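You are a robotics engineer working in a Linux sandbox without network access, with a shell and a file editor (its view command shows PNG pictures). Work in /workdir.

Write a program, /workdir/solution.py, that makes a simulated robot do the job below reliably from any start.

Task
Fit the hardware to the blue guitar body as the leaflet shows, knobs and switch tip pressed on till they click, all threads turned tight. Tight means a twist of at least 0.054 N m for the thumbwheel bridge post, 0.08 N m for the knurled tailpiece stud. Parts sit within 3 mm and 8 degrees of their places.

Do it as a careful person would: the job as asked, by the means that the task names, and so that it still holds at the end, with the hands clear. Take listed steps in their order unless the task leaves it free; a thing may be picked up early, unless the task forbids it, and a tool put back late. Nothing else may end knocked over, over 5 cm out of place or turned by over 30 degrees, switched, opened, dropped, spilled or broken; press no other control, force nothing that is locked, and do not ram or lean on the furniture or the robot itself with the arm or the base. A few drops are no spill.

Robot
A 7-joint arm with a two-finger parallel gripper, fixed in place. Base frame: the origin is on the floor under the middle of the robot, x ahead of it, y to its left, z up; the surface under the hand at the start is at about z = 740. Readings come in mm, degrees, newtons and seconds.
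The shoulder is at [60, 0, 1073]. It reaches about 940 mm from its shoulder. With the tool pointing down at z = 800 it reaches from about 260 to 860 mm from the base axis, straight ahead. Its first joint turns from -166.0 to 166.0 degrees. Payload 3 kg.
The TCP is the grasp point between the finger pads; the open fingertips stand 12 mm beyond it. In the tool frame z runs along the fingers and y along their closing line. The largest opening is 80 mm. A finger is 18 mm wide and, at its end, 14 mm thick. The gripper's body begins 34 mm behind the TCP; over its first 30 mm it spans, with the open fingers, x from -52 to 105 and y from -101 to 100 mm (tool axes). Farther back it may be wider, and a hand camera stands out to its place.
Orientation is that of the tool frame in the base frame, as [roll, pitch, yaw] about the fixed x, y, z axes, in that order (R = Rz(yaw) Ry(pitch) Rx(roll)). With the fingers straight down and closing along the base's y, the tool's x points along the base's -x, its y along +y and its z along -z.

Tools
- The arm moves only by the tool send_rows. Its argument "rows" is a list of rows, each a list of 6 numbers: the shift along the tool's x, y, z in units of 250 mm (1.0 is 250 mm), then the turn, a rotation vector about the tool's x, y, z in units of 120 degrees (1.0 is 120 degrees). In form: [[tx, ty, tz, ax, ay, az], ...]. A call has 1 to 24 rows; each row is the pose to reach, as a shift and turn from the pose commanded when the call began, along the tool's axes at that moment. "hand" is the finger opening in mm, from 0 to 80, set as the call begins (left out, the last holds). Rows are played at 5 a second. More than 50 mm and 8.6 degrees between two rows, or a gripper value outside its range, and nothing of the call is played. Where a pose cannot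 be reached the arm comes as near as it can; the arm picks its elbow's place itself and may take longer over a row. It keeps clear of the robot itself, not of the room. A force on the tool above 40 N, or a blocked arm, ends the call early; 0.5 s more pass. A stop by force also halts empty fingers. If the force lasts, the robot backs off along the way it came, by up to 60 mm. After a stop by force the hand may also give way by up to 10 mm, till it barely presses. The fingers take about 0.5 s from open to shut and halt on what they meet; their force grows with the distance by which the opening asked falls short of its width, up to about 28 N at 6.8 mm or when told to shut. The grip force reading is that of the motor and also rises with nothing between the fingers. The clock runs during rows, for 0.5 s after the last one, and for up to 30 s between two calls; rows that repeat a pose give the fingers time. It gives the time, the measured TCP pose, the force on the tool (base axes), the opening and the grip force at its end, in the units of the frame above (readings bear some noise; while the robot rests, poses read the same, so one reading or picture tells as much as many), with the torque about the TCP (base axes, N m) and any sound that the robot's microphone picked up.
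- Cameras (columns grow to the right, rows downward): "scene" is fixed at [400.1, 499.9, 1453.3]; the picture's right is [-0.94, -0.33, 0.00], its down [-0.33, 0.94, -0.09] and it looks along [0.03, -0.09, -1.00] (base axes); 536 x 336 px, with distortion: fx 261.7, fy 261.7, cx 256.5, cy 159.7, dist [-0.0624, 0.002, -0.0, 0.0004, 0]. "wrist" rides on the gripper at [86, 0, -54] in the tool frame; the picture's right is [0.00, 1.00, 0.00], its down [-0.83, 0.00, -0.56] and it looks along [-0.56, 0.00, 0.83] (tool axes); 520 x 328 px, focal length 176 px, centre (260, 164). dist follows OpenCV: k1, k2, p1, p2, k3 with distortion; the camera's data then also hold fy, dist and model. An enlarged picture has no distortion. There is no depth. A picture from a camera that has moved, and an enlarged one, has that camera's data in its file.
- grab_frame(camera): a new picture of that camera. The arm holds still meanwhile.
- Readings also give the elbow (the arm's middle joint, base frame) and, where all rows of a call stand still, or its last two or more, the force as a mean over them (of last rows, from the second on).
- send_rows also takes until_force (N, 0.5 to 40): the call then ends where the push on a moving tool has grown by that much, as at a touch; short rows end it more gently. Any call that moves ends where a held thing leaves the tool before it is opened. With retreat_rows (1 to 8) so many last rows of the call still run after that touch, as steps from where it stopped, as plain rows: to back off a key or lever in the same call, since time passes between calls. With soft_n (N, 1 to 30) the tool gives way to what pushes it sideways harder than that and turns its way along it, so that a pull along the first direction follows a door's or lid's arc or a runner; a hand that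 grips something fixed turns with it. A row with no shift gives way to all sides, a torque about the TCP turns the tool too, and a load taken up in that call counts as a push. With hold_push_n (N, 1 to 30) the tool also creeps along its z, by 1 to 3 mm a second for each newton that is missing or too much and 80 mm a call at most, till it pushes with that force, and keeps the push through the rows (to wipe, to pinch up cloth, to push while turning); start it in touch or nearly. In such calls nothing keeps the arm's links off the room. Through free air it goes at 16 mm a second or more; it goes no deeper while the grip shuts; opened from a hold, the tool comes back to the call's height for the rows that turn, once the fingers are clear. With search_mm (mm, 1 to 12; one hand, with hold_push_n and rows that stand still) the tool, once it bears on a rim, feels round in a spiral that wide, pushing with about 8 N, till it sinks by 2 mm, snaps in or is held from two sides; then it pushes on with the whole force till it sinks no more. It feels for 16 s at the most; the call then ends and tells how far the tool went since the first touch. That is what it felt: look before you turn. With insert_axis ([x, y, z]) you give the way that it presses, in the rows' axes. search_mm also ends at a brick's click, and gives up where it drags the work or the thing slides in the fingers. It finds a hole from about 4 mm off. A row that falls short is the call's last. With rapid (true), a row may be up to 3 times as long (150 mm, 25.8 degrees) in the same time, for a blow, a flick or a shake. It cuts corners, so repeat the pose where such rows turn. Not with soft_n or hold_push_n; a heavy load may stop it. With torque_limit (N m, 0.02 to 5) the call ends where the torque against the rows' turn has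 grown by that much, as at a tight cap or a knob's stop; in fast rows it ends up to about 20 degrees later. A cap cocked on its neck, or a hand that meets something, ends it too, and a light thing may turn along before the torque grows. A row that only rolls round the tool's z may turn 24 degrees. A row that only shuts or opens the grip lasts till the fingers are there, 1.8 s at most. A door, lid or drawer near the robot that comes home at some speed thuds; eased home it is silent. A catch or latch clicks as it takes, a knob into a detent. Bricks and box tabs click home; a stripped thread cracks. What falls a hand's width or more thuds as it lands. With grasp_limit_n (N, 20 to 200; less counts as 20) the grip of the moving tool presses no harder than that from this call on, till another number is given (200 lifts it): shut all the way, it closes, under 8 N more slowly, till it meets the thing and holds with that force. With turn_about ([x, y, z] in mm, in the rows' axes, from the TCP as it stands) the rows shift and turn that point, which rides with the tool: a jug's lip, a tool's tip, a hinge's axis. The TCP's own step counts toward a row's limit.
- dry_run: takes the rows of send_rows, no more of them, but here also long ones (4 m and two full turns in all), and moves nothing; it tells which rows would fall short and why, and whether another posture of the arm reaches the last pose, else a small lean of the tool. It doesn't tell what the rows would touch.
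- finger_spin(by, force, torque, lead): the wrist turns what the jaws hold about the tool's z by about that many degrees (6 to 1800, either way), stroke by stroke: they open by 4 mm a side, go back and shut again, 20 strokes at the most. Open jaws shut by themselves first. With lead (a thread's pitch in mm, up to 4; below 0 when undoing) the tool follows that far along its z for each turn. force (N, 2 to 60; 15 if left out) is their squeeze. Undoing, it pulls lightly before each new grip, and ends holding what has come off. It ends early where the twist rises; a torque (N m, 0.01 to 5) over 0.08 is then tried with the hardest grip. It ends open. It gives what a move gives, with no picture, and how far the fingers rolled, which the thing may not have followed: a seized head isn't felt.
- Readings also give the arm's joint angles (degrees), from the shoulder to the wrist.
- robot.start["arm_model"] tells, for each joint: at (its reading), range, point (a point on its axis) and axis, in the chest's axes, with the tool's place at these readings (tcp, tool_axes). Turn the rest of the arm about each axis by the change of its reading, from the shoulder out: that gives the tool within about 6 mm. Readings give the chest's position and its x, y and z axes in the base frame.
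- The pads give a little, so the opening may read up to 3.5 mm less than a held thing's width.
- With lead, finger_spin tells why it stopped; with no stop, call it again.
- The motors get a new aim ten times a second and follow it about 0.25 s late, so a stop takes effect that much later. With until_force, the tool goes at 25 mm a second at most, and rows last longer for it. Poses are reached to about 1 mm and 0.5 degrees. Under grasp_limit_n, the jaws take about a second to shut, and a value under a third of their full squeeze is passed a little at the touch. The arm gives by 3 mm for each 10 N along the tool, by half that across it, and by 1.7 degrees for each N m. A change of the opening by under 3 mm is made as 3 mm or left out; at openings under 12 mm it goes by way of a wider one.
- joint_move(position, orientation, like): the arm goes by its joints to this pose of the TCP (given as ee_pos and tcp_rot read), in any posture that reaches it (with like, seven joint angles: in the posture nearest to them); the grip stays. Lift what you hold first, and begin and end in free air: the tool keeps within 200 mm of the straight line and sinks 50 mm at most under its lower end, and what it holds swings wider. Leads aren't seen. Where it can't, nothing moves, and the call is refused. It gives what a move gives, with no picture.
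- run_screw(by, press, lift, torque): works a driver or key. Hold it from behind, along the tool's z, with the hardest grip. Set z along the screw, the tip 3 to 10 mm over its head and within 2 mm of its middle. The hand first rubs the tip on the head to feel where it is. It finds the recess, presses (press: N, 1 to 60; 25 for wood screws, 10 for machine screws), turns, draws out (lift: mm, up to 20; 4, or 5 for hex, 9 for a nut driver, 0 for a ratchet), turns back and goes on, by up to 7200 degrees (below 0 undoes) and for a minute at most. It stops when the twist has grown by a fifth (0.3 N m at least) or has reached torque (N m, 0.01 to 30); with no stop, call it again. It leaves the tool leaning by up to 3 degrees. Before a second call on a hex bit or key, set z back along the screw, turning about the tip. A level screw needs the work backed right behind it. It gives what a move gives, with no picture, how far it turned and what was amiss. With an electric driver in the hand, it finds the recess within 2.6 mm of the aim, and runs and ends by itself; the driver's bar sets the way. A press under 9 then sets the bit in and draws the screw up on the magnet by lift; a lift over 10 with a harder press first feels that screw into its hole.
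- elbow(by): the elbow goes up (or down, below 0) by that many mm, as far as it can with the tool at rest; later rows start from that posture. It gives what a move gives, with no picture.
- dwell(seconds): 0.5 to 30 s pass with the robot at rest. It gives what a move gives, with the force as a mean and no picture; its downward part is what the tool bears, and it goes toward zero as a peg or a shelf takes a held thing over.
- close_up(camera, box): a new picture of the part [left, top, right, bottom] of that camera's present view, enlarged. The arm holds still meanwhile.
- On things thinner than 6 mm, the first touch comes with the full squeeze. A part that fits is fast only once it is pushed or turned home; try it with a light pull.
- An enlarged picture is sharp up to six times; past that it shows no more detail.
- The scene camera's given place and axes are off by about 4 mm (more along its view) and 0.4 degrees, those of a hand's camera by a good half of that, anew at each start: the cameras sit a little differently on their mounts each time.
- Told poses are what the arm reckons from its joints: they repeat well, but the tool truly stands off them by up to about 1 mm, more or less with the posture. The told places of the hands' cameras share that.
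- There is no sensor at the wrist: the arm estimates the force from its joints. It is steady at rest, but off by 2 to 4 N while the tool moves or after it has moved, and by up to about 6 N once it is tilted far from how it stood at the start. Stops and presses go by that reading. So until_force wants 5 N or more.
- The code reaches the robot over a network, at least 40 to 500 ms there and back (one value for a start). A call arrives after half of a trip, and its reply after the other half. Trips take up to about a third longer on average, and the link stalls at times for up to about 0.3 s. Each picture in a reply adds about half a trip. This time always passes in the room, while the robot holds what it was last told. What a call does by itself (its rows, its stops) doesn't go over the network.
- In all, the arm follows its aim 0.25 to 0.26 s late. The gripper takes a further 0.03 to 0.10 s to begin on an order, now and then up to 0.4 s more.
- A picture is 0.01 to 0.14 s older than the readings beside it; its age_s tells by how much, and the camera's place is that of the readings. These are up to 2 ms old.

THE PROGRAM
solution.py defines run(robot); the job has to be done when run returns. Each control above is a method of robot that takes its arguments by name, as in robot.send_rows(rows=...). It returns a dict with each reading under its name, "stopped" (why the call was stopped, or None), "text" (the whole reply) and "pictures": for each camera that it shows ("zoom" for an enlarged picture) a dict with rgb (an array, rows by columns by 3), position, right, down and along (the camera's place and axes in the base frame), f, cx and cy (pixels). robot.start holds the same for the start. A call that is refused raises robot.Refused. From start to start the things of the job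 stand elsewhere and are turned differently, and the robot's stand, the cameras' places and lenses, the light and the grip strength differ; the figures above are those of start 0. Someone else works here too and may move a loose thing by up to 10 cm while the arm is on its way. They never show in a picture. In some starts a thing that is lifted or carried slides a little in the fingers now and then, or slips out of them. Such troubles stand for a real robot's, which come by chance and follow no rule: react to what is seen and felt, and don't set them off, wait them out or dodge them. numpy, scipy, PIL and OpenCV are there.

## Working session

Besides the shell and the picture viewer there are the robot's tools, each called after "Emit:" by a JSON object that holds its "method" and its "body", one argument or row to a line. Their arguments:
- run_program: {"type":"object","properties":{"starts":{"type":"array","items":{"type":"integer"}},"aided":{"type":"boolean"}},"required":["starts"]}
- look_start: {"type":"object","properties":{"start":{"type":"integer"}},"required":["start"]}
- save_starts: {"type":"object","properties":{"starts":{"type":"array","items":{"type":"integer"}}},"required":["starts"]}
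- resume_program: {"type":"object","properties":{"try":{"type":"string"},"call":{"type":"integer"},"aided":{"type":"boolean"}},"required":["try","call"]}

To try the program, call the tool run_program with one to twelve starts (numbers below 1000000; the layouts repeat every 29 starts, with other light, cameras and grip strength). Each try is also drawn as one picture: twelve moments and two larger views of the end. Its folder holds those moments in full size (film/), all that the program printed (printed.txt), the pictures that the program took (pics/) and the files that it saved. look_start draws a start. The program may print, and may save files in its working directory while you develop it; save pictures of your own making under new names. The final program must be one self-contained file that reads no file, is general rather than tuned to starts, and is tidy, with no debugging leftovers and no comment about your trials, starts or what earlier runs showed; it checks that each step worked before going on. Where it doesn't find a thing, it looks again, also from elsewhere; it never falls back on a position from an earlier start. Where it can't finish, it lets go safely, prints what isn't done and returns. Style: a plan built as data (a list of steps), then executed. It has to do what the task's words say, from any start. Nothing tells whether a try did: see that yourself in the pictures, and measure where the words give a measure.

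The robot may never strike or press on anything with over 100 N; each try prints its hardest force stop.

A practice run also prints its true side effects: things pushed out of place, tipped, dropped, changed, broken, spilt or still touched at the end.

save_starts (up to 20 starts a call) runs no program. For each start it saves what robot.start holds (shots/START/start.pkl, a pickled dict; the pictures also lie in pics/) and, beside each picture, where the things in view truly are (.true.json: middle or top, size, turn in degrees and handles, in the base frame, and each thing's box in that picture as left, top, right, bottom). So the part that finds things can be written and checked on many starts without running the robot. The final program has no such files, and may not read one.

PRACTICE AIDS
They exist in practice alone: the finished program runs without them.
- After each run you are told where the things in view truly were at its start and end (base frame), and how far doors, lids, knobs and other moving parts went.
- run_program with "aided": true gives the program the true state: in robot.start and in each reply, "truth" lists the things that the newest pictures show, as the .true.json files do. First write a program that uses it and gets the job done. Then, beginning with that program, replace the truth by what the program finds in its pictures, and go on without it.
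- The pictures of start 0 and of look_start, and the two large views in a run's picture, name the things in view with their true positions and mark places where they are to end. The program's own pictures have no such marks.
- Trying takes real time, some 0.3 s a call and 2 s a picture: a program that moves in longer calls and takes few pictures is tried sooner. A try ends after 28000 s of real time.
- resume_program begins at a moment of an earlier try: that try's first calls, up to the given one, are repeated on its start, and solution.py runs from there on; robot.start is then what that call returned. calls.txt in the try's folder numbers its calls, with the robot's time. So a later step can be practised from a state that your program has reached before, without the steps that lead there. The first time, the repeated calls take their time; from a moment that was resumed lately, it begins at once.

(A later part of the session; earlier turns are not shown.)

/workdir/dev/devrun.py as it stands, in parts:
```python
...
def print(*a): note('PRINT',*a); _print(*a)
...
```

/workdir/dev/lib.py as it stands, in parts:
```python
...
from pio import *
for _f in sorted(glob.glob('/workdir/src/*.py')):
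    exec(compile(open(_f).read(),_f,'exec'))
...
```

```bash
cd /workdir && cat src/20_models.py src/30_vision.py
```

```text
# ---------------------------------------------------------------------------
# What the things look like. A part's frame has z up and its origin under its middle.
# ---------------------------------------------------------------------------

def humbucker(colour):
    solids = [(slab(rectangle(38, 70, 2), 0, 10), "chrome"), (slab(rectangle(37.5, 69.5, 5), 10, 25.5), "black")]
    solids += [(slab(rectangle(18.8, 69.6, 9.39, x=x), 25.5, 27.3), colour) for x in (-9.5, 9.5)]
    poles = [(level(circle(2.2, x, 10.2 * k - 25.5), 27.6), Z, "chrome") for x in (-9.5, 9.5) for k in range(6)]
    return Shape(solids, poles)


def pickup_ring():
    rim = rectangle(49, 91, 2.5)
    solids = []
    for side in (1, -1):
        end = np.vstack([rim[rim[:, 1] * side > 0], [[24.5, 36.2 * side], [-24.5, 36.2 * side]]])
        solids += [(slab(end, 0, 7), "cream"), (slab(rectangle(4.5, 72.4, x=22.25 * side), 0, 7), "cream")]
    return Shape(solids)


def bridge_post():
    return Shape([(lathe((1.6, 0), (2.4, 2), (2.4, 8)), "chrome"), (lathe((8.35, 8), (8.35, 12)), "chrome"),
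                  (lathe((2, 12), (2, 23), (1.05, 24.1)), "chrome")])


def tailpiece_stud():
    return Shape([(lathe((3.05, 0), (3.95, 2.5), (3.95, 9)), "gold"), (lathe((7.3, 9), (7.3, 10.3)), "gold"),
                  (lathe((3.6, 10.3), (3.6, 17.4)), "gold"), (lathe((7.4, 17.4), (7.4, 23.4)), "gold")])


def bridge():
    saddles = [(np.vstack([level(rectangle(8.6, 8, y=y), 9), level(rectangle(0.6, 8, y=y), 12.6)]), "chrome")
               for y in 10.35 * np.arange(6) - 25.9]
    holes = [(level(circle(2.5, 0, y), 9), Z, None) for y in (-37, 37)]
    return Shape([(slab(rectangle(14, 88, 6.99), 0, 9), "chrome"), *saddles], holes)


def tailpiece():
    """The slots open towards +x."""
    bar = np.vstack([slab(rectangle(17.7, 63.4), 0, 8), level(rectangle(16.6, 63), 10), level(rectangle(14, 62), 11.4),
                     level(rectangle(10, 60), 12)])
    hook = ([(-8.9, 31.7), (8.9, 31.7), (8.9, 35.3), (5.7, 36.8), (-8.9, 36.8)],
            [(-8.9, 36.8), (-4.6, 36.8), (-4.6, 45.1), (-8.9, 45.1)],
            [(-8.9, 45.1), (5.7, 45.1), (8.9, 46.6), (8.9, 50.5), (-6.2, 50.5), (-8.9, 47.5)])
    return Shape([(bar, "gold")] + [(slab(np.array(piece) * (1, side), 0, 5.3), "gold") for piece in hook for side in (1, -1)])


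def knob(colour):
    return Shape([(lathe((12.4, 0), (12.4, 13), (11.7, 14)), colour)], [(level(circle(8.1), 14.2), Z, "chrome")])


def switch_washer():
    return Shape([(lathe((16.9, 0), (16.9, 1.6)), "cream")], [(level(circle(6.3), 1.6), Z, None)])


def switch_tip():
    return Shape([(lathe((4.9, 0), (5.05, 13), (4.05, 16.1), (0.5, 17)), "orange")])


@functools.lru_cache(maxsize=64)
def fingers(opening):
    """Both fingers in the tool's frame."""
    def bar(*sections):
        return np.array([(side * half, y + opening / 2, z) for half, inner, outer, z in sections
                         for side in (1, -1) for y in (inner, outer)])
    pieces = [(bar((6.2, 0.01, 8.6, 12), (8.7, 0.01, 8.55, 9.9), (8.8, 0.01, 8, -5.3)), "black"),
              (bar((6.2, 8.62, 13.3, 12), (8.7, 8.57, 13.35, 9.9), (8.8, 8.02, 13.4, -5.3)), "chrome"),
              (bar((8.6, 6.95, 14.6, -5.32), (10.7, 16.25, 24, -22.5)), "chrome"),
              (bar((10.7, 16.25, 24, -22.52), (10.7, 16.25, 24.2, -34)), "chrome")]
    return Shape([(points * (1, side, 1), material) for points, material in pieces for side in (1, -1)])


# The guitar's frame lies in its top face, with x towards the neck.
BRIDGE_CAVITY, NECK_CAVITY = (-6.5, 0), (88.5, 0)
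POST_BUSHINGS, STUD_BUSHINGS = ((-48.5, 37), (-48.5, -37)), ((-96.5, 41), (-96.5, -41))
VOLUME_SHAFTS, TONE_SHAFTS = ((-46.5, -82), (-68.6, -126)), ((-118.5, -82), (-140.6, -122))
SWITCH = (138.5, 92)


def guitar_top():
    markings = [(level(rectangle(40, 72, x=x), 0), Z, None) for x, _ in (BRIDGE_CAVITY, NECK_CAVITY)]
    for bushings, radii in ((POST_BUSHINGS, (2.45, 5.0)), (STUD_BUSHINGS, (3.9, 6.6))):
        markings += [(level(circle(radius, *at), 0.1), Z, None) for at in bushings for radius in radii]
    solids = []
    for x, y in VOLUME_SHAFTS + TONE_SHAFTS:
        solids += [(slab(circle(6.7, x, y, 6), 0, 2), "chrome"), (lathe((2.8, 2), (2.8, 11.2), (2, 12), x=x, y=y), "gold")]
    x, y = SWITCH
    solids += [(lathe((5.9, 0), (5.9, 3.5), (4.85, 5), x=x, y=y), "chrome"),
               (lathe((1.95, 5), (1.95, 17), (1.2, 18), x=x, y=y), "chrome")]
    return Shape(solids, markings)


GUITAR_OUTLINE = np.array([
    (-216, 5), (-213, 50), (-207, 80), (-197, 104), (-180, 128), (-155, 146), (-130, 154), (-105, 156), (-80, 153),
    (-50, 142), (-20, 127), (10, 114), (35, 105), (50, 103), (65, 106), (100, 116), (130, 122), (160, 125), (185, 121),
    (205, 112), (215, 101), (216, 91), (210, 84), (185, 75), (168, 65), (161, 52), (167, 38), (168, 29), (143, 29),
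    (119, 29), (119, -29), (136, -29), (152, -29), (141, -44), (137, -54), (141, -63), (155, -75), (175, -84),
    (184, -93), (181, -104), (170, -113), (150, -119), (130, -121), (107, -119), (80, -112), (55, -107), (40, -106),
    (25, -110), (5, -122), (-20, -137), (-50, -148), (-80, -155), (-105, -157), (-130, -154), (-155, -144),
    (-180, -123), (-197, -96), (-208, -65), (-214, -30)], float)
GUITAR_HEIGHT = 44


def guitar_body():
    contour = GUITAR_OUTLINE.astype(np.float32)
    triangles = [corners for corners in GUITAR_OUTLINE[Delaunay(GUITAR_OUTLINE).simplices]
                 if cv2.pointPolygonTest(contour, tuple(corners.mean(0)), True) > 0.01]
    solids = [(slab(corners, -GUITAR_HEIGHT, 0), "blue") for corners in triangles]
    solids.append((slab(rectangle(73, 58, x=155.5), -GUITAR_HEIGHT, -16), "bare wood"))
    markings = [(level(rectangle(40, 72, x=x), 0), Z, "bare wood") for x, _ in (BRIDGE_CAVITY, NECK_CAVITY)]
    for a, b in zip(GUITAR_OUTLINE, np.roll(GUITAR_OUTLINE, 1, 0)):
        inward = 2.5 * unit(b - a) @ [[0, 1], [-1, 0]]
        markings.append((level(np.array([a, b, b + inward, a + inward]), 0), Z, "cream"))
    return Shape(solids, markings, spacing=4.1)


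def bridge_board():
    holes = [(level(circle(radius, x, -20), 17), Z, "black") for x, radius in ((-51, 2.7), (-17, 2.7), (17, 4.3), (51, 4.3))]
    return Shape([(slab(rectangle(150, 280, 8), 0, 9), "walnut"), (slab(rectangle(135, 26, y=-20), 9, 17), "maple"),
                  (slab(rectangle(100, 30, y=70), 9, 17), "walnut")], holes, spacing=2.9)


def pickup_board():
    return Shape([(slab(rectangle(150, 280, 8), 0, 9), "walnut"), (lathe((10, 9), (10, 17), x=-30, y=-108), "walnut"),
                  (lathe((6, 17), (6, 21), x=-30, y=-108), "maple"), (lathe((1.7, 9), (1.7, 19), x=35, y=-108), "maple")],
                 spacing=2.9)


def mat(width, depth):
    return Shape([(slab(rectangle(width, depth), -1, 0), "mat")], spacing=50)


def leaflet():
    """Its frame is under the middle of its lower edge, and it leans back on its stand towards +y."""
    corners = [(x, y, z) for x in (-212, 212) for y, z in ((0, 2), (150, 260), (153, 260), (190, 0))]
    return Shape([(np.array(corners, float), "paper")], spacing=4.1)


# ---------------------------------------------------------------------------
# Pictures, and fitting shapes to their edges.
# ---------------------------------------------------------------------------

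class View:
    """A picture with its camera, and the things that the hand puts in the line of sight."""

    def __init__(self, rgb, camera, focal, middle, screens=()):
        self.rgb, self.camera, self.focal, self.middle, self.screens = rgb, camera, focal, middle, list(screens)
        self.smooth = cv2.GaussianBlur(rgb.astype(np.float32), (0, 0), 0.8)
        self.size = np.array(rgb.shape[1::-1])

    @classmethod
    def of(cls, picture, correction=np.eye(4), screens=()):
        rgb, focal, middle = picture["rgb"], picture["f"], np.array([picture["cx"], picture["cy"]]) - 0.5
        if picture.get("dist") is not None:
            lens, ideal = (np.array([[focal, 0, middle[0]], [0, f, middle[1]], [0, 0, 1]]) for f in (picture["fy"], focal))
            rgb = cv2.undistort(rgb, lens, np.asarray(picture["dist"], float), None, ideal)
        axes = Rotation.from_matrix(np.c_[picture["right"], picture["down"], picture["along"]]).as_matrix()
        return cls(rgb, pose(picture["position"], axes) @ correction, focal, middle, screens)

    def levelled(self, points, scale):
        """The view turned to look straight down on some points at scale pixels per mm, and which pixels it fills."""
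        camera = pose(self.eye, np.diag([1.0, -1, -1]))
        local = apply(inverse(camera), points)
        focal = scale * local[:, 2].mean()
        pixels = focal * local[:, :2] / np.maximum(local[:, 2:], local[:, 2].mean() / 2)
        middle, size = -pixels.min(0), np.ptp(pixels, axis=0).astype(int) + 2
        rays = np.dstack([(np.indices(size).T - middle) / focal, np.ones(size[::-1])]) * (1, -1, -1)
        source = self.project(self.eye + 100 * rays)[0]
        finer = self.focal / self.project(points.mean(0))[1] / scale
        rgb = cv2.GaussianBlur(self.rgb, (0, 0), float(np.clip(0.4 * finer, 0.3, 4)))
        rgb = cv2.remap(rgb, source.astype(np.float32), None, cv2.INTER_LINEAR, borderMode=cv2.BORDER_REPLICATE)
        return View(rgb, camera, focal, middle, self.screens), self.inside(source, 0)

    @property
    def eye(self):
        return self.camera[:3, 3]

    def project(self, points):
        local = (points - self.eye) @ self.camera[:3, :3]
        depth = np.maximum(local[..., 2], 1.0)
        return self.middle + self.focal * local[..., :2] / depth[..., None], depth

    def rays(self, pixels):
        flat = (np.asarray(pixels, float) - self.middle) / self.focal
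        return np.concatenate([flat, np.ones_like(flat[..., :1])], -1) @ self.camera[:3, :3].T

    def on_level(self, pixels, z):
        rays = self.rays(pixels)
        return self.eye + rays * ((z - self.eye[2]) / np.minimum(rays[..., 2:], -1e-3))

    def inside(self, pixels, margin=2):
        return ((pixels > margin) & (pixels < self.size - 1 - margin)).all(-1)

    def unscreened(self, points, screens=()):
        clear = np.ones(len(points), bool)
        for thing in [*self.screens, *screens]:
            clear &= ~thing.hides(points, self.eye)
        return clear

    def outline(self, shape, place, screens=()):
        """The shape's visible edge samples: indices, pixels, normals and pixels per mm."""
        chosen = shape.visible_edges(apply(inverse(place), self.eye))
        points = apply(place, shape.at[chosen])
        pixels, depth = self.project(points)
        along = self.project(points + 0.1 * shape.tangent[chosen] @ place[:3, :3].T)[0] - pixels
        scale = self.focal / depth
        keep = self.inside(pixels) & (np.linalg.norm(along, axis=1) > 0.02 * scale)
        keep[keep] = self.unscreened(points[keep], screens)
        return chosen[keep], pixels[keep], unit(along[keep]) @ [[0, 1], [-1, 0]], scale[keep]

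    def contrast(self, pixels, normals, reach):
        """How strongly the colour steps across each sample, at every pixel within reach."""
        steps = np.arange(-reach - 1, reach + 2)[:, None]
        line = pixels[:, None] + steps * normals[:, None]
        side = (normals @ [[0, 1], [-1, 0]])[:, None]
        left, centre, right = (
            cv2.remap(self.smooth, (line + k * side).astype(np.float32), None, cv2.INTER_LINEAR,
                      borderMode=cv2.BORDER_REPLICATE) for k in (-1.5, 0, 1.5))
        colour = (left + centre + right) / 3
        across = np.linalg.norm(colour[:, 2:] - colour[:, :-2], axis=2) / 2
        lengthwise = np.linalg.norm(right - left, axis=2)[:, 1:-1] / 3
        return np.maximum(across - lengthwise, 0) / (colour.mean((1, 2))[:, None] + 40)

    def match(self, shape, place, reach, screens=()):
        """Pairs the shape's edge samples with picture edges up to reach mm away."""
        chosen, pixels, normals, scale = self.outline(shape, place, screens)
        if not len(chosen):
            return chosen, pixels, normals, scale, np.zeros(0)
        span = int(np.clip(np.ceil(reach * np.median(scale)), 2, 40)) + 1
        contrast = self.contrast(pixels, normals, span)
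        before, middle, after = contrast[:, :-2], contrast[:, 1:-1], contrast[:, 2:]
        offsets = np.arange(1 - span, span)
        strength = middle ** 2 / (middle ** 2 + EDGE_CONTRAST ** 2) * ((middle >= before) & (middle >= after))
        best = (strength * np.sqrt(middle) * np.exp(-1.5 * (offsets / span) ** 2)).argmax(1)
        pick = np.arange(len(best)), best
        bend = np.maximum(2 * middle[pick] - before[pick] - after[pick], 1e-9)
        found = offsets[best] + np.clip((after[pick] - before[pick]) / (2 * bend), -0.5, 0.5)
        return chosen, pixels + found[:, None] * normals, normals, scale, strength[pick] * shape.length[chosen]

    def residuals(self, thing, match, reach):
        """For the matched samples of a thing: their places, errors, gradients and weights."""
        chosen, found, normals, scale, weight = match
        points = apply(thing.place, thing.shape.at[chosen])
        error, gradient = self.misfit(points, found, normals, scale)
        return points, error, gradient, weight / (1 + (error / np.maximum(0.5 * reach, 0.7 / scale)) ** 2) ** 2

    def misfit(self, points, found, normals, scale):
        """Distances (mm) from projected points to their matched edges, and gradients by the points."""
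        pixels, depth = self.project(points)
        slope = np.c_[normals, -(normals * (pixels - self.middle)).sum(1) / self.focal]
        gradient = slope @ self.camera[:3, :3].T * (self.focal / depth / scale)[:, None]
        return ((pixels - found) * normals).sum(1) / scale, gradient


EDGE_CONTRAST = 0.04
REACHES = (2.0, 1.5, 1.0, 0.7, 0.5, 0.4)


def nudge(place, step, pivot):
    """Shifts a pose by step[:3] and turns it by the rotation vector step[3:] about a pivot."""
    return pose(pivot + step[:3]) @ turn(step[3:]) @ pose(-pivot) @ place


def fit(shape, place, views, reaches=REACHES, give=(30, 30, 30, 30, 30, 30), screens=()):
    """Moves a shape onto its edges in the views; give is how freely it shifts and turns (base axes)."""
    start, stiffness = place, np.diag(0.2 / np.square(give))
    for reach in reaches:
        matches = [(view, view.match(shape, place, reach, screens)) for view in views]
        for _ in range(3):
            pivot = apply(place, shape.centre)
            moved = np.r_[pivot - apply(start, shape.centre), rotation_vector(place @ inverse(start))]
            normal, pull = stiffness.copy(), stiffness @ moved
            for view, match in matches:
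                points, error, gradient, weight = view.residuals(Thing(shape, place), match, reach)
                rows = np.c_[gradient, np.radians(np.cross(points - pivot, gradient))]
                normal += rows.T @ (rows * weight[:, None])
                pull += rows.T @ (weight * error)
            place = nudge(place, -np.linalg.solve(normal, pull), pivot)
    return place


def fit_camera(sights, unknown):
    """The change of a camera's place that best fits pairs of a view and a thing in it. One thing moves as well."""
    stiffness = np.diag(0.2 / np.square((3, 3, 5, 0.3, 0.3, 0.3, 9, 9, 9, 0.01, 0.01, 3)))
    change, moved = np.eye(4), np.zeros(12)
    for reach in (2.5, *REACHES):
        matches = [(view, thing, view.match(thing.shape, thing.place, reach)) for view, thing in sights]
        for _ in range(3):
            normal, pull = stiffness.copy(), stiffness @ moved
            for view, thing, match in matches:
                points, error, gradient, weight = view.residuals(thing, match, reach)
                by_eye, by_thing = (np.radians(np.cross(points - pivot, gradient)) for pivot in (view.eye, thing.centre))
                axes, free = view.camera[:3, :3], thing is unknown
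                rows = np.c_[-gradient @ axes, -by_eye @ axes, free * gradient, free * by_thing]
                normal += rows.T @ (rows * weight[:, None])
                pull += rows.T @ (weight * error)
            step = -np.linalg.solve(normal, pull)
            moved, motion = moved + step, pose(step[:3]) @ turn(step[3:6])
            change, unknown.place = change @ motion, nudge(unknown.place, step[6:], unknown.centre)
            for view, _ in sights:
                view.camera = view.camera @ motion
    return change


def edge_support(shape, place, views, screens=(), slack=0.3):
    """The length of the shape's visible edges that the views bear out, and their whole length."""
    borne = whole = 0.0
    for view in views:
        chosen, found, normals, scale, weight = view.match(shape, place, slack, screens)
        error = view.misfit(apply(place, shape.at[chosen]), found, normals, scale)[0]
        borne += (weight * np.exp(-0.5 * (error / np.maximum(slack, 0.8 / scale)) ** 2)).sum()
        whole += shape.length[chosen].sum()
    return borne, whole


class EdgeMap:
    """A view's edges by direction, widened so that roughly placed shapes can be scored on them."""

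    DIRECTIONS = 8

    def __init__(self, view, near, grain):
        self.view = view
        scale = view.focal / view.project(near)[1]
        size = np.round(view.size * min(1.0, 3.0 / grain / scale)).astype(int)
        image = cv2.GaussianBlur(cv2.resize(view.rgb.astype(np.float32), size, interpolation=cv2.INTER_AREA), (0, 0), 0.8)
        dx, dy = (cv2.Sobel(image, cv2.CV_32F, *order, scale=1 / 8) for order in ((1, 0), (0, 1)))
        xx, xy, yy = (dx * dx).sum(2), (dx * dy).sum(2), (dy * dy).sum(2)
        brightness = cv2.blur(image.mean(2), (5, 5)) + 40
        self.size = np.round(view.size * min(1.0, 1.5 / grain / scale)).astype(int)
        layers = []
        for angle in np.arange(self.DIRECTIONS) * np.pi / self.DIRECTIONS:
            c, s = np.float32(np.cos(angle)), np.float32(np.sin(angle))
            across = np.maximum(c * c * xx + 2 * c * s * xy + s * s * yy, 0)
            contrast = np.maximum(np.sqrt(across) - 1.5 * np.sqrt(np.maximum(xx + yy - across, 0)), 0) / brightness
            layer = contrast ** 2 / (contrast ** 2 + EDGE_CONTRAST ** 2) * (across / (xx + yy + 1e-6))
            layer = cv2.resize(cv2.dilate(layer, np.ones((3, 3))), self.size, interpolation=cv2.INTER_AREA)
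            layers.append(cv2.GaussianBlur(layer, (0, 0), 0.6) - 0.3)
        self.layers = np.array(layers)

    def cells(self, pixels):
        return (pixels + 0.5) * self.size / self.view.size - 0.5

    def scores(self, shape, place, offsets):
        """The shape's score at each offset from a place."""
        chosen, pixels, normals, _ = self.view.outline(shape, place)
        layers = np.round(np.arctan2(normals[:, 1], normals[:, 0]) * self.DIRECTIONS / np.pi).astype(int) % self.DIRECTIONS
        weights = shape.length[chosen]
        centre = apply(place, shape.centre)
        moves = self.cells(self.view.project(centre + offsets)[0]) - self.cells(self.view.project(centre)[0])
        low, high = np.floor(moves.min(0)).astype(int), np.ceil(moves.max(0)).astype(int) + 1
        pad = int(max(np.abs(low).max(), np.abs(high).max())) + 1
        if getattr(self, "pad", -1) < pad:
            self.pad, self.padded = pad, np.pad(self.layers, ((0, 0), (pad, pad), (pad, pad)))
        windows = np.lib.stride_tricks.sliding_window_view(self.padded, (high - low)[::-1], (1, 2))
        column, row = (np.round(self.cells(pixels)).astype(int) + low + self.pad).T
        total = np.tensordot(weights.astype(np.float32), windows[layers, row, column], 1)
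        return ndimage.map_coordinates(total, (moves - low).T[::-1], order=1, mode="nearest")


def search(shape, places, edge_maps, offsets):
    """The best of the places, at its best offset."""
    scores = np.array([sum(edges.scores(shape, place, offsets) for edges in edge_maps) for place in places])
    which, offset = np.unravel_index(scores.argmax(), scores.shape)
    return pose(offsets[offset]) @ places[which]
```

```bash
cd /workdir && cut -c1-220 src/35_colour.py; grep -v '^\s*note(' -h src/*.py | awk 'length>120' | wc -l
```

```text
# ---------------------------------------------------------------------------
# Colours, and finding things by their colours and edges.
# ---------------------------------------------------------------------------

# Each material from deep shade to glare, in a light that gives the mat the colour MAT_GREEN.
MAT_GREEN = (95, 112, 95)
COLOURS = {
    "mat": [(42, 50, 42), (65, 76, 64), (91, 107, 90), (118, 136, 116)],
    "walnut": [(60, 43, 33), (90, 66, 52), (120, 90, 74), (150, 116, 98)],
    "maple": [(87, 63, 39), (140, 110, 75), (198, 162, 116), (254, 207, 152), (310, 250, 185)],
    "bare wood": [(12, 29, 38), (45, 30, 18), (76, 49, 29), (111, 78, 52), (148, 103, 68), (189, 135, 85)],
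    "blue": [(13, 28, 37), (20, 45, 62), (38, 86, 128), (60, 102, 144), (104, 131, 164), (140, 156, 182), (180, 186, 204)],
    "paper": [(48, 73, 97), (106, 122, 130), (109, 103, 94), (184, 170, 156), (225, 210, 194)],
    "cream": [(99, 83, 61), (150, 132, 105), (207, 184, 148), (255, 226, 188), (320, 290, 240)],
    "black": [(20, 17, 15), (40, 36, 34), (60, 55, 52), (90, 84, 78)],
    "chrome": [(65, 60, 52), (101, 94, 84), (147, 137, 125), (207, 194, 181), (280, 262, 245), (400, 400, 400)],
    "gold": [(75, 42, 8), (102, 65, 10), (146, 104, 35), (215, 160, 54), (290, 224, 105), (380, 300, 150), (450, 380, 224)],
    "amber": [(87, 53, 10), (130, 85, 20), (182, 120, 30), (200, 140, 60), (241, 181, 112), (280, 208, 153)],
    "orange": [(90, 42, 10), (140, 68, 18), (192, 100, 32), (220, 130, 80)],
}


def greenish(rgb):
    red, green, blue = np.moveaxis(rgb.astype(float), -1, 0)
    return (green > 1.02 * red + 2) & (green > 1.02 * blue + 2)


class Palette:
    """How like each material the colours of one camera are."""

    def __init__(self, view):
        gain = np.median(view.rgb[greenish(view.rgb)], axis=0) / MAT_GREEN
        bins = self.tint(np.indices((64, 64, 64)).reshape(3, -1).T * 4 + 1.5)
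        self.tables = {None: np.ones(len(bins), np.float32)}
        for material, colours in COLOURS.items():
            tints = self.tint(np.minimum([0.6 * np.array(colours[0]), *colours] * gain, 255))
            likeness = [1 / (1 + np.square(np.square(bins - tint).sum(1) / 4)) for tint in tints]
            self.tables[material] = np.max([0.5 * likeness[0], *likeness[1:]], 0)

    @staticmethod
    def tint(rgb):
        red, green, blue = np.log(rgb + 25, dtype=np.float32).T
        return np.c_[(red - green) / 0.05, (blue - green) / 0.075, (red + 2 * green + blue) / 0.8]

    def likeness(self, material, view):
        return self.tables[material][(view.rgb.astype(np.int32) >> 2) @ (4096, 64, 1)]


def patches(view, shape, place):
    """The polygons (in 16ths of a pixel) that a shape covers in a view, with their materials, from far to near."""
    camera = inverse(view.camera) @ place
    eye = inverse(camera)[:3, 3]
    pieces = [(solid.points, solid.material)
              for solid in sorted(shape.solids, key=lambda solid: -np.square(solid.centre - eye).sum())]
    pieces += [(outline, material) for outline, normal, material in shape.markings if normal @ (eye - outline[0]) > 0]
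    for points, material in pieces:
        points = apply(camera, points)
        ahead = points[:, 2] > 20
        if not ahead.all():
            front, behind = points[ahead, None], points[~ahead]
            cuts = front + (behind - front) * (front[..., 2:] - 20) / (front[..., 2:] - behind[:, 2:])
            points = np.vstack([points[ahead], cuts.reshape(-1, 3)])
        if len(points):
            yield cv2.convexHull(np.int32(16 * (view.middle + view.focal * points[:, :2] / points[:, 2:]))), material


class ColourMap:
    """How much better each material explains a view's pixels than the things known to be there."""

    def __init__(self, view, palette, known, frame, scale):
        view, filled = view.levelled(frame, scale)
        self.view, self.palette, self.layers = view, palette, {}
        masks = {material: np.zeros(view.size[::-1], np.uint8) for material in ("mat", "paper", None)}
        for thing in [*known, *view.screens]:
            for polygon, material in patches(view, thing.shape, thing.place):
                mask = masks.setdefault(material, np.zeros_like(masks[None]))
                cv2.fillConvexPoly(mask, polygon, 1, shift=4)
        brush = np.ones((2 * int(np.ceil(scale)) + 1,) * 2)
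        self.explained = np.max([cv2.dilate(mask, brush) * palette.likeness(material, view)
                                 for material, mask in masks.items()], 0)
        self.counts = np.float32(filled & (masks["mat"] > masks[None] + cv2.dilate(masks["paper"], brush, iterations=3)))

    def layer(self, material):
        if material not in self.layers:
            gain = self.palette.likeness(material, self.view) - self.explained
            self.layers[material] = np.maximum(gain, -0.4 if material == "chrome" else -1) * self.counts
        return self.layers[material]

    def scores(self, shape, attitude, centres):
        """With the shape's centre at each point: the area (square mm) it explains anew, and the share of it in view."""
        result = np.zeros((2, len(centres)))
        pixels = self.view.project(centres)[0]
        seen = self.view.inside(pixels, -1)
        if not seen.any():
            return result
        middle = centres[seen].mean(0)
        pieces = list(patches(self.view, shape, pose(middle) @ attitude @ pose(-shape.centre)))
        materials = sorted({material for _, material in pieces if material})
        corners = np.vstack([polygon[:, 0] for polygon, _ in pieces]) // 16
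        low, size = corners.min(0), np.ptp(corners, axis=0) + 2
        template = np.zeros((*size[::-1], len(materials)), np.float32)
        for polygon, material in pieces:
            cv2.fillConvexPoly(template, polygon - 16 * low, [float(material == m) for m in materials], shift=4)
        pixel, distance = self.view.project(middle)
        moves = np.round(pixels[seen] - pixel).astype(int)
        first = moves.min(0)

        def overlap(image, weights):
            window = cv2.warpAffine(image, np.c_[np.eye(2), -low - first], size + moves.max(0) - first,
                                    flags=cv2.INTER_NEAREST)
            return cv2.matchTemplate(window, weights, cv2.TM_CCORR)[tuple((moves - first).T[::-1])]

        result[0, seen] = sum(overlap(self.layer(material), template[..., k]) for k, material in enumerate(materials))
        result[1, seen] = overlap(self.counts, template.sum(2)) / max(template.sum(), 1)
        return result * [[(distance / self.view.focal) ** 2], [1]]

    def blobs(self, material, radius, centres):
        """How much more of a material there is within a radius of each point than round about, and if it is in view."""
        pixels, depth = self.view.project(centres)
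        seen = self.view.inside(pixels, 0)
        layer, scale = np.maximum(self.layer(material), 0), self.view.focal / np.median(depth)
        inner, outer = (cv2.GaussianBlur(layer, (0, 0), k * radius * scale) for k in (0.5, 1.0))
        return np.array([ndimage.map_coordinates(image, pixels.T[::-1], order=0) * seen
                         for image in (inner - 1.5 * outer, self.counts)])


def mean_over_views(results):
    total, share = sum(results)
    return total / np.maximum(share, 1)


def by_colour(maps, shape):
    """A function that scores a shape in an attitude at many centres by the area that it explains."""
    return lambda attitude, centres: mean_over_views(colours.scores(shape, attitude, centres) for colours in maps)


def peaks(scores, centres, count, apart):
    """The indices of the highest scores at places well apart."""
    scores, found = scores.copy(), []
    for _ in range(count):
        found.append(scores.argmax())
        scores[np.linalg.norm(centres - centres[found[-1]], axis=1) < apart] = -np.inf
    return found


def likeliest(score, shape, attitudes, centres):
    """The highest score of a shape in any of the attitudes at any of the centres, and its place there."""
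    scores = np.array([score(attitude, centres) for attitude in attitudes])
    which, spot = np.unravel_index(scores.argmax(), scores.shape)
    return scores.max(), pose(centres[spot]) @ attitudes[which] @ pose(-shape.centre)


def improve(score, shape, place, axes, steps, reach=0):
    """Turns and shifts a shape, step by step, to where it scores highest. The first shift may reach farther."""
    for step, axis in itertools.product(steps, axes):
        attitudes = [pose(axes=place[:3, :3]) @ turn(axis, angle) for angle in sorted({0, step, -step})]
        offsets = lattice((2.4 + reach, 2.4 + reach, 4), 1.2 if reach else 0.8)
        (best, place), reach = likeliest(score, shape, attitudes, apply(place, shape.centre) + offsets), 0
    return best, place
45
```

```bash
cd /workdir && for f in src/*.py; do awk -v f=${f:4:2} 'length>120 && $1 !~ /^note\(/ {print f":"NR": "$0}' $f; done; cat > /tmp/unused.py <<'EOF'
import ast,re,glob,collections
src=''.join(open(f).read() for f in sorted(glob.glob('/workdir/src/*.py')))
src=re.sub(r'(?m)^\s*note\(.*\n','',src)
t=ast.parse(src); words=collections.Counter(re.findall(r'\w+',src))
for n in ast.walk(t):
    if isinstance(n,(ast.FunctionDef,ast.ClassDef)) and words[n.name]<2: print('unused def',n.name)
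    if isinstance(n,ast.FunctionDef):
        loads={x.id for x in ast.walk(n) if isinstance(x,ast.Name) and isinstance(x.ctx,ast.Load)}
        for x in ast.walk(n):
            if isinstance(x,ast.Name) and isinstance(x.ctx,ast.Store) and x.id not in loads and x.id!='_': print('unused var',n.name,x.id)
        for a in n.args.args:
            if a.arg not in loads and a.arg not in('self','cls'): print('unused arg',n.name,a.arg)
for n in t.body:
    if isinstance(n,ast.Assign):
        for x in ast.walk(n):
            if isinstance(x,ast.Name) and isinstance(x.ctx,ast.Store) and words[x.id]<2: print('unused const',x.id)
    if isinstance(n,(ast.Import,ast.ImportFrom)):
        for a in n.names:
            if words[(a.asname or a.name)]<2: print('unused import',a.name)
EOF
python /tmp/unused.py
```

```text
20:47:     return Shape([(bar, "gold")] + [(slab(np.array(piece) * (1, side), 0, 5.3), "gold") for piece in hook for side in (1, -1)])
20:88:         solids += [(slab(circle(6.7, x, y, 6), 0, 2), "chrome"), (lathe((2.8, 2), (2.8, 11.2), (2, 12), x=x, y=y), "gold")]
20:120:     holes = [(level(circle(radius, x, -20), 17), Z, "black") for x, radius in ((-51, 2.7), (-17, 2.7), (17, 4.3), (51, 4.3))]
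20:127:                   (lathe((6, 17), (6, 21), x=-30, y=-108), "maple"), (lathe((1.7, 9), (1.7, 19), x=35, y=-108), "maple")],
25:19:     """A way to grip a part: this point of it lies between the pads, so far beyond the TCP. A final one suits the seat."""
25:35: HUMBUCKER_HOLDS = crosswise(24, 37.5, 7.5, (9, 18)) + [Hold((0, 0, 24), 69.5, 7.5, (0, 180), 1), Hold((0, 0, 13), 69.5, 3, (0, 180), 2)]
25:39: STUD_HOLDS = [Hold((0, 0, 20.4), 14.8, 3.6), Hold((0, 0, 20.4), 14.8, 7.5, cost=0.3), Hold((0, 0, 15), 14.8, 3.6, cost=0.6)]
25:80:     Kind("tailpiece", 1, tailpiece(), headings(0, 180) + headings(0, 180, 270, 90, first=180), crosswise(5, 17.7, 9.5, (5, 10, 20), 5)),
30:19:             lens, ideal = (np.array([[focal, 0, middle[0]], [0, f, middle[1]], [0, 0, 1]]) for f in (picture["fy"], focal))
30:156:                 by_eye, by_thing = (np.radians(np.cross(points - pivot, gradient)) for pivot in (view.eye, thing.centre))
30:189:         image = cv2.GaussianBlur(cv2.resize(view.rgb.astype(np.float32), size, interpolation=cv2.INTER_AREA), (0, 0), 0.8)
30:210:         layers = np.round(np.arctan2(normals[:, 1], normals[:, 0]) * self.DIRECTIONS / np.pi).astype(int) % self.DIRECTIONS
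35:14:     "blue": [(13, 28, 37), (20, 45, 62), (38, 86, 128), (60, 102, 144), (104, 131, 164), (140, 156, 182), (180, 186, 204)],
35:19:     "gold": [(75, 42, 8), (102, 65, 10), (146, 104, 35), (215, 160, 54), (290, 224, 105), (380, 300, 150), (450, 380, 224)],
35:83:         self.counts = np.float32(filled & (masks["mat"] > masks[None] + cv2.dilate(masks["paper"], brush, iterations=3)))
40:74:     labels, count = ndimage.label(ndimage.binary_dilation(green | ndimage.binary_opening(blue, iterations=2), iterations=3))
40:125:         self.loose, self.fitted = ([other for other in parts if other is not part] for parts in (self.loose, self.fitted))
40:148:             self.others.append(find_flat(shape, name, self.mat.place, range(-21, 22, 3), views, self.palette, self.things()))
40:190:             place = improve(score, shape, place, (X, Y) if kind.round else (X, Z, Y), (13, 8, 4), 0 if kind.round else 15)[1]
40:199:         return self.missing(KINDS[part.name]) > 0 and not any(part.overlaps(other) for other in self.loose + self.fitted)
40:216:                     scores = mean_over_views(colours.blobs(shape.solids[0].material, shape.radius, centres) for colours in maps)
40:221:                 seeds = [spot for spot in peaks(scores, centres, self.missing(kind) + (1 if upright_only else 4), 2 * reach)
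50:99:     return np.array([(x, side * (opening / 2 + y), z) for z, half, inner, outer in zip(heights, *finger_section(heights))
50:107:     return ((z < -30) | (z < 12.7) & (x < half + 0.7) & (y > closed / 2 + inner + 0.6) & (y < opening / 2 + outer + 1)).any()
50:235:         postures = [joints for joints in self.kinematics.postures(target, at_a_pinch) if self.clear(relief, joints, room)]
50:254:         about = heading(target[:3, 3] - self.kinematics.points[0]) - heading(self.tool[:3, 3] - self.kinematics.points[0])
50:275:             self.follow([row for a, b in itertools.pairwise([first, *carried]) for row in self.line(a.tool, b.tool, 35)])
50:321:                 spread = np.sqrt(np.prod(np.maximum(np.ptp(pixels, axis=0), (np.ptp(pixels, axis=0) / self.lens.size).max()
50:322:                                                     * self.lens.size)) / cv2.contourArea(cv2.convexHull(np.float32(pixels))))
60:83:         views = [self.arm.look_from(apply(bench.guitar, (x, -20, 190)), apply(bench.guitar, box((x / 2 - 10, -20, 0), 130, 100, 0)),
60:112:                 board.place = fit(board.shape, board.place, views, (6, 4, 3, 2, 1.5, 1), (9, 9, 3, 0.01, 0.01, 3), bench.loose)
60:247:             start = search(marks, [start], [EdgeMap(view, apply(start, spot), 1.0) for view in views], lattice((12, 12, 0), 0.7))
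60:259:         start = search(part.shape, [part.place], [EdgeMap(view, part.centre, 0.6) for view in views], lattice((2, 2, 6), 0.5))
60:262:             place = fit(part.shape, place, views, REACHES[1:], (3, 3, 3, 2, 2, 0.01 if KINDS[part.name].round else 3), screens)
70:57:             angles = np.array(list(itertools.product(hold.spins, np.arange(-180, 180, 7.5), (0, 10, -10, 20, -20, 30, -30))))
70:63:             purposes = [(None, 0.06 * np.abs(pitch) + 0.5 * (pitch != 0), (-16 < pitch) & (pitch < 53) & to_seat & hold.final)]
70:67:                 purposes.append((tilt, effort, (-46 < over) & (over < 76) & ((spin % 180 == 0) | kind.round | (tilt == 0))))
70:170:             totals = costs[chunk] + short / 2 + (12 - hand).clip(0) / 6 + (tips.clip(max=1) - round_about).clip(0, 2) / 4
70:182:         stations = self.stations(held, self.roomy(held, width, np.array(seats), np.zeros(len(seats)), 1, slack + self.whim), 24)
80:18:         """Picks out a loose part of a kind, and measures how it lies. One that stands at the given point comes first."""
80:45:             if (Relief([other], TABLE).under(points) > points[:, 2] + 3).mean() > 0.02 and other.centre[2] > part.centre[2]:
80:53:         return sorted((other for other in self.bench.loose if other is not part and distance(other) < apart), key=distance)
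80:58:         for other in [over] if over else sorted(near, key=lambda other: self.planner(part, other).grasp(part, seats) is None):
85:229:                 arm.feel(shift(z=self.bench.guitar[2, 3] + step.home + top - 14 - arm.tool[2, 3]) @ arm.tool, 1.2, force)
85:270:         """Turns a part into its bushing till the thread holds it. A slanting grip is first changed for an upright one."""
unused var find_mat count
unused def run
```

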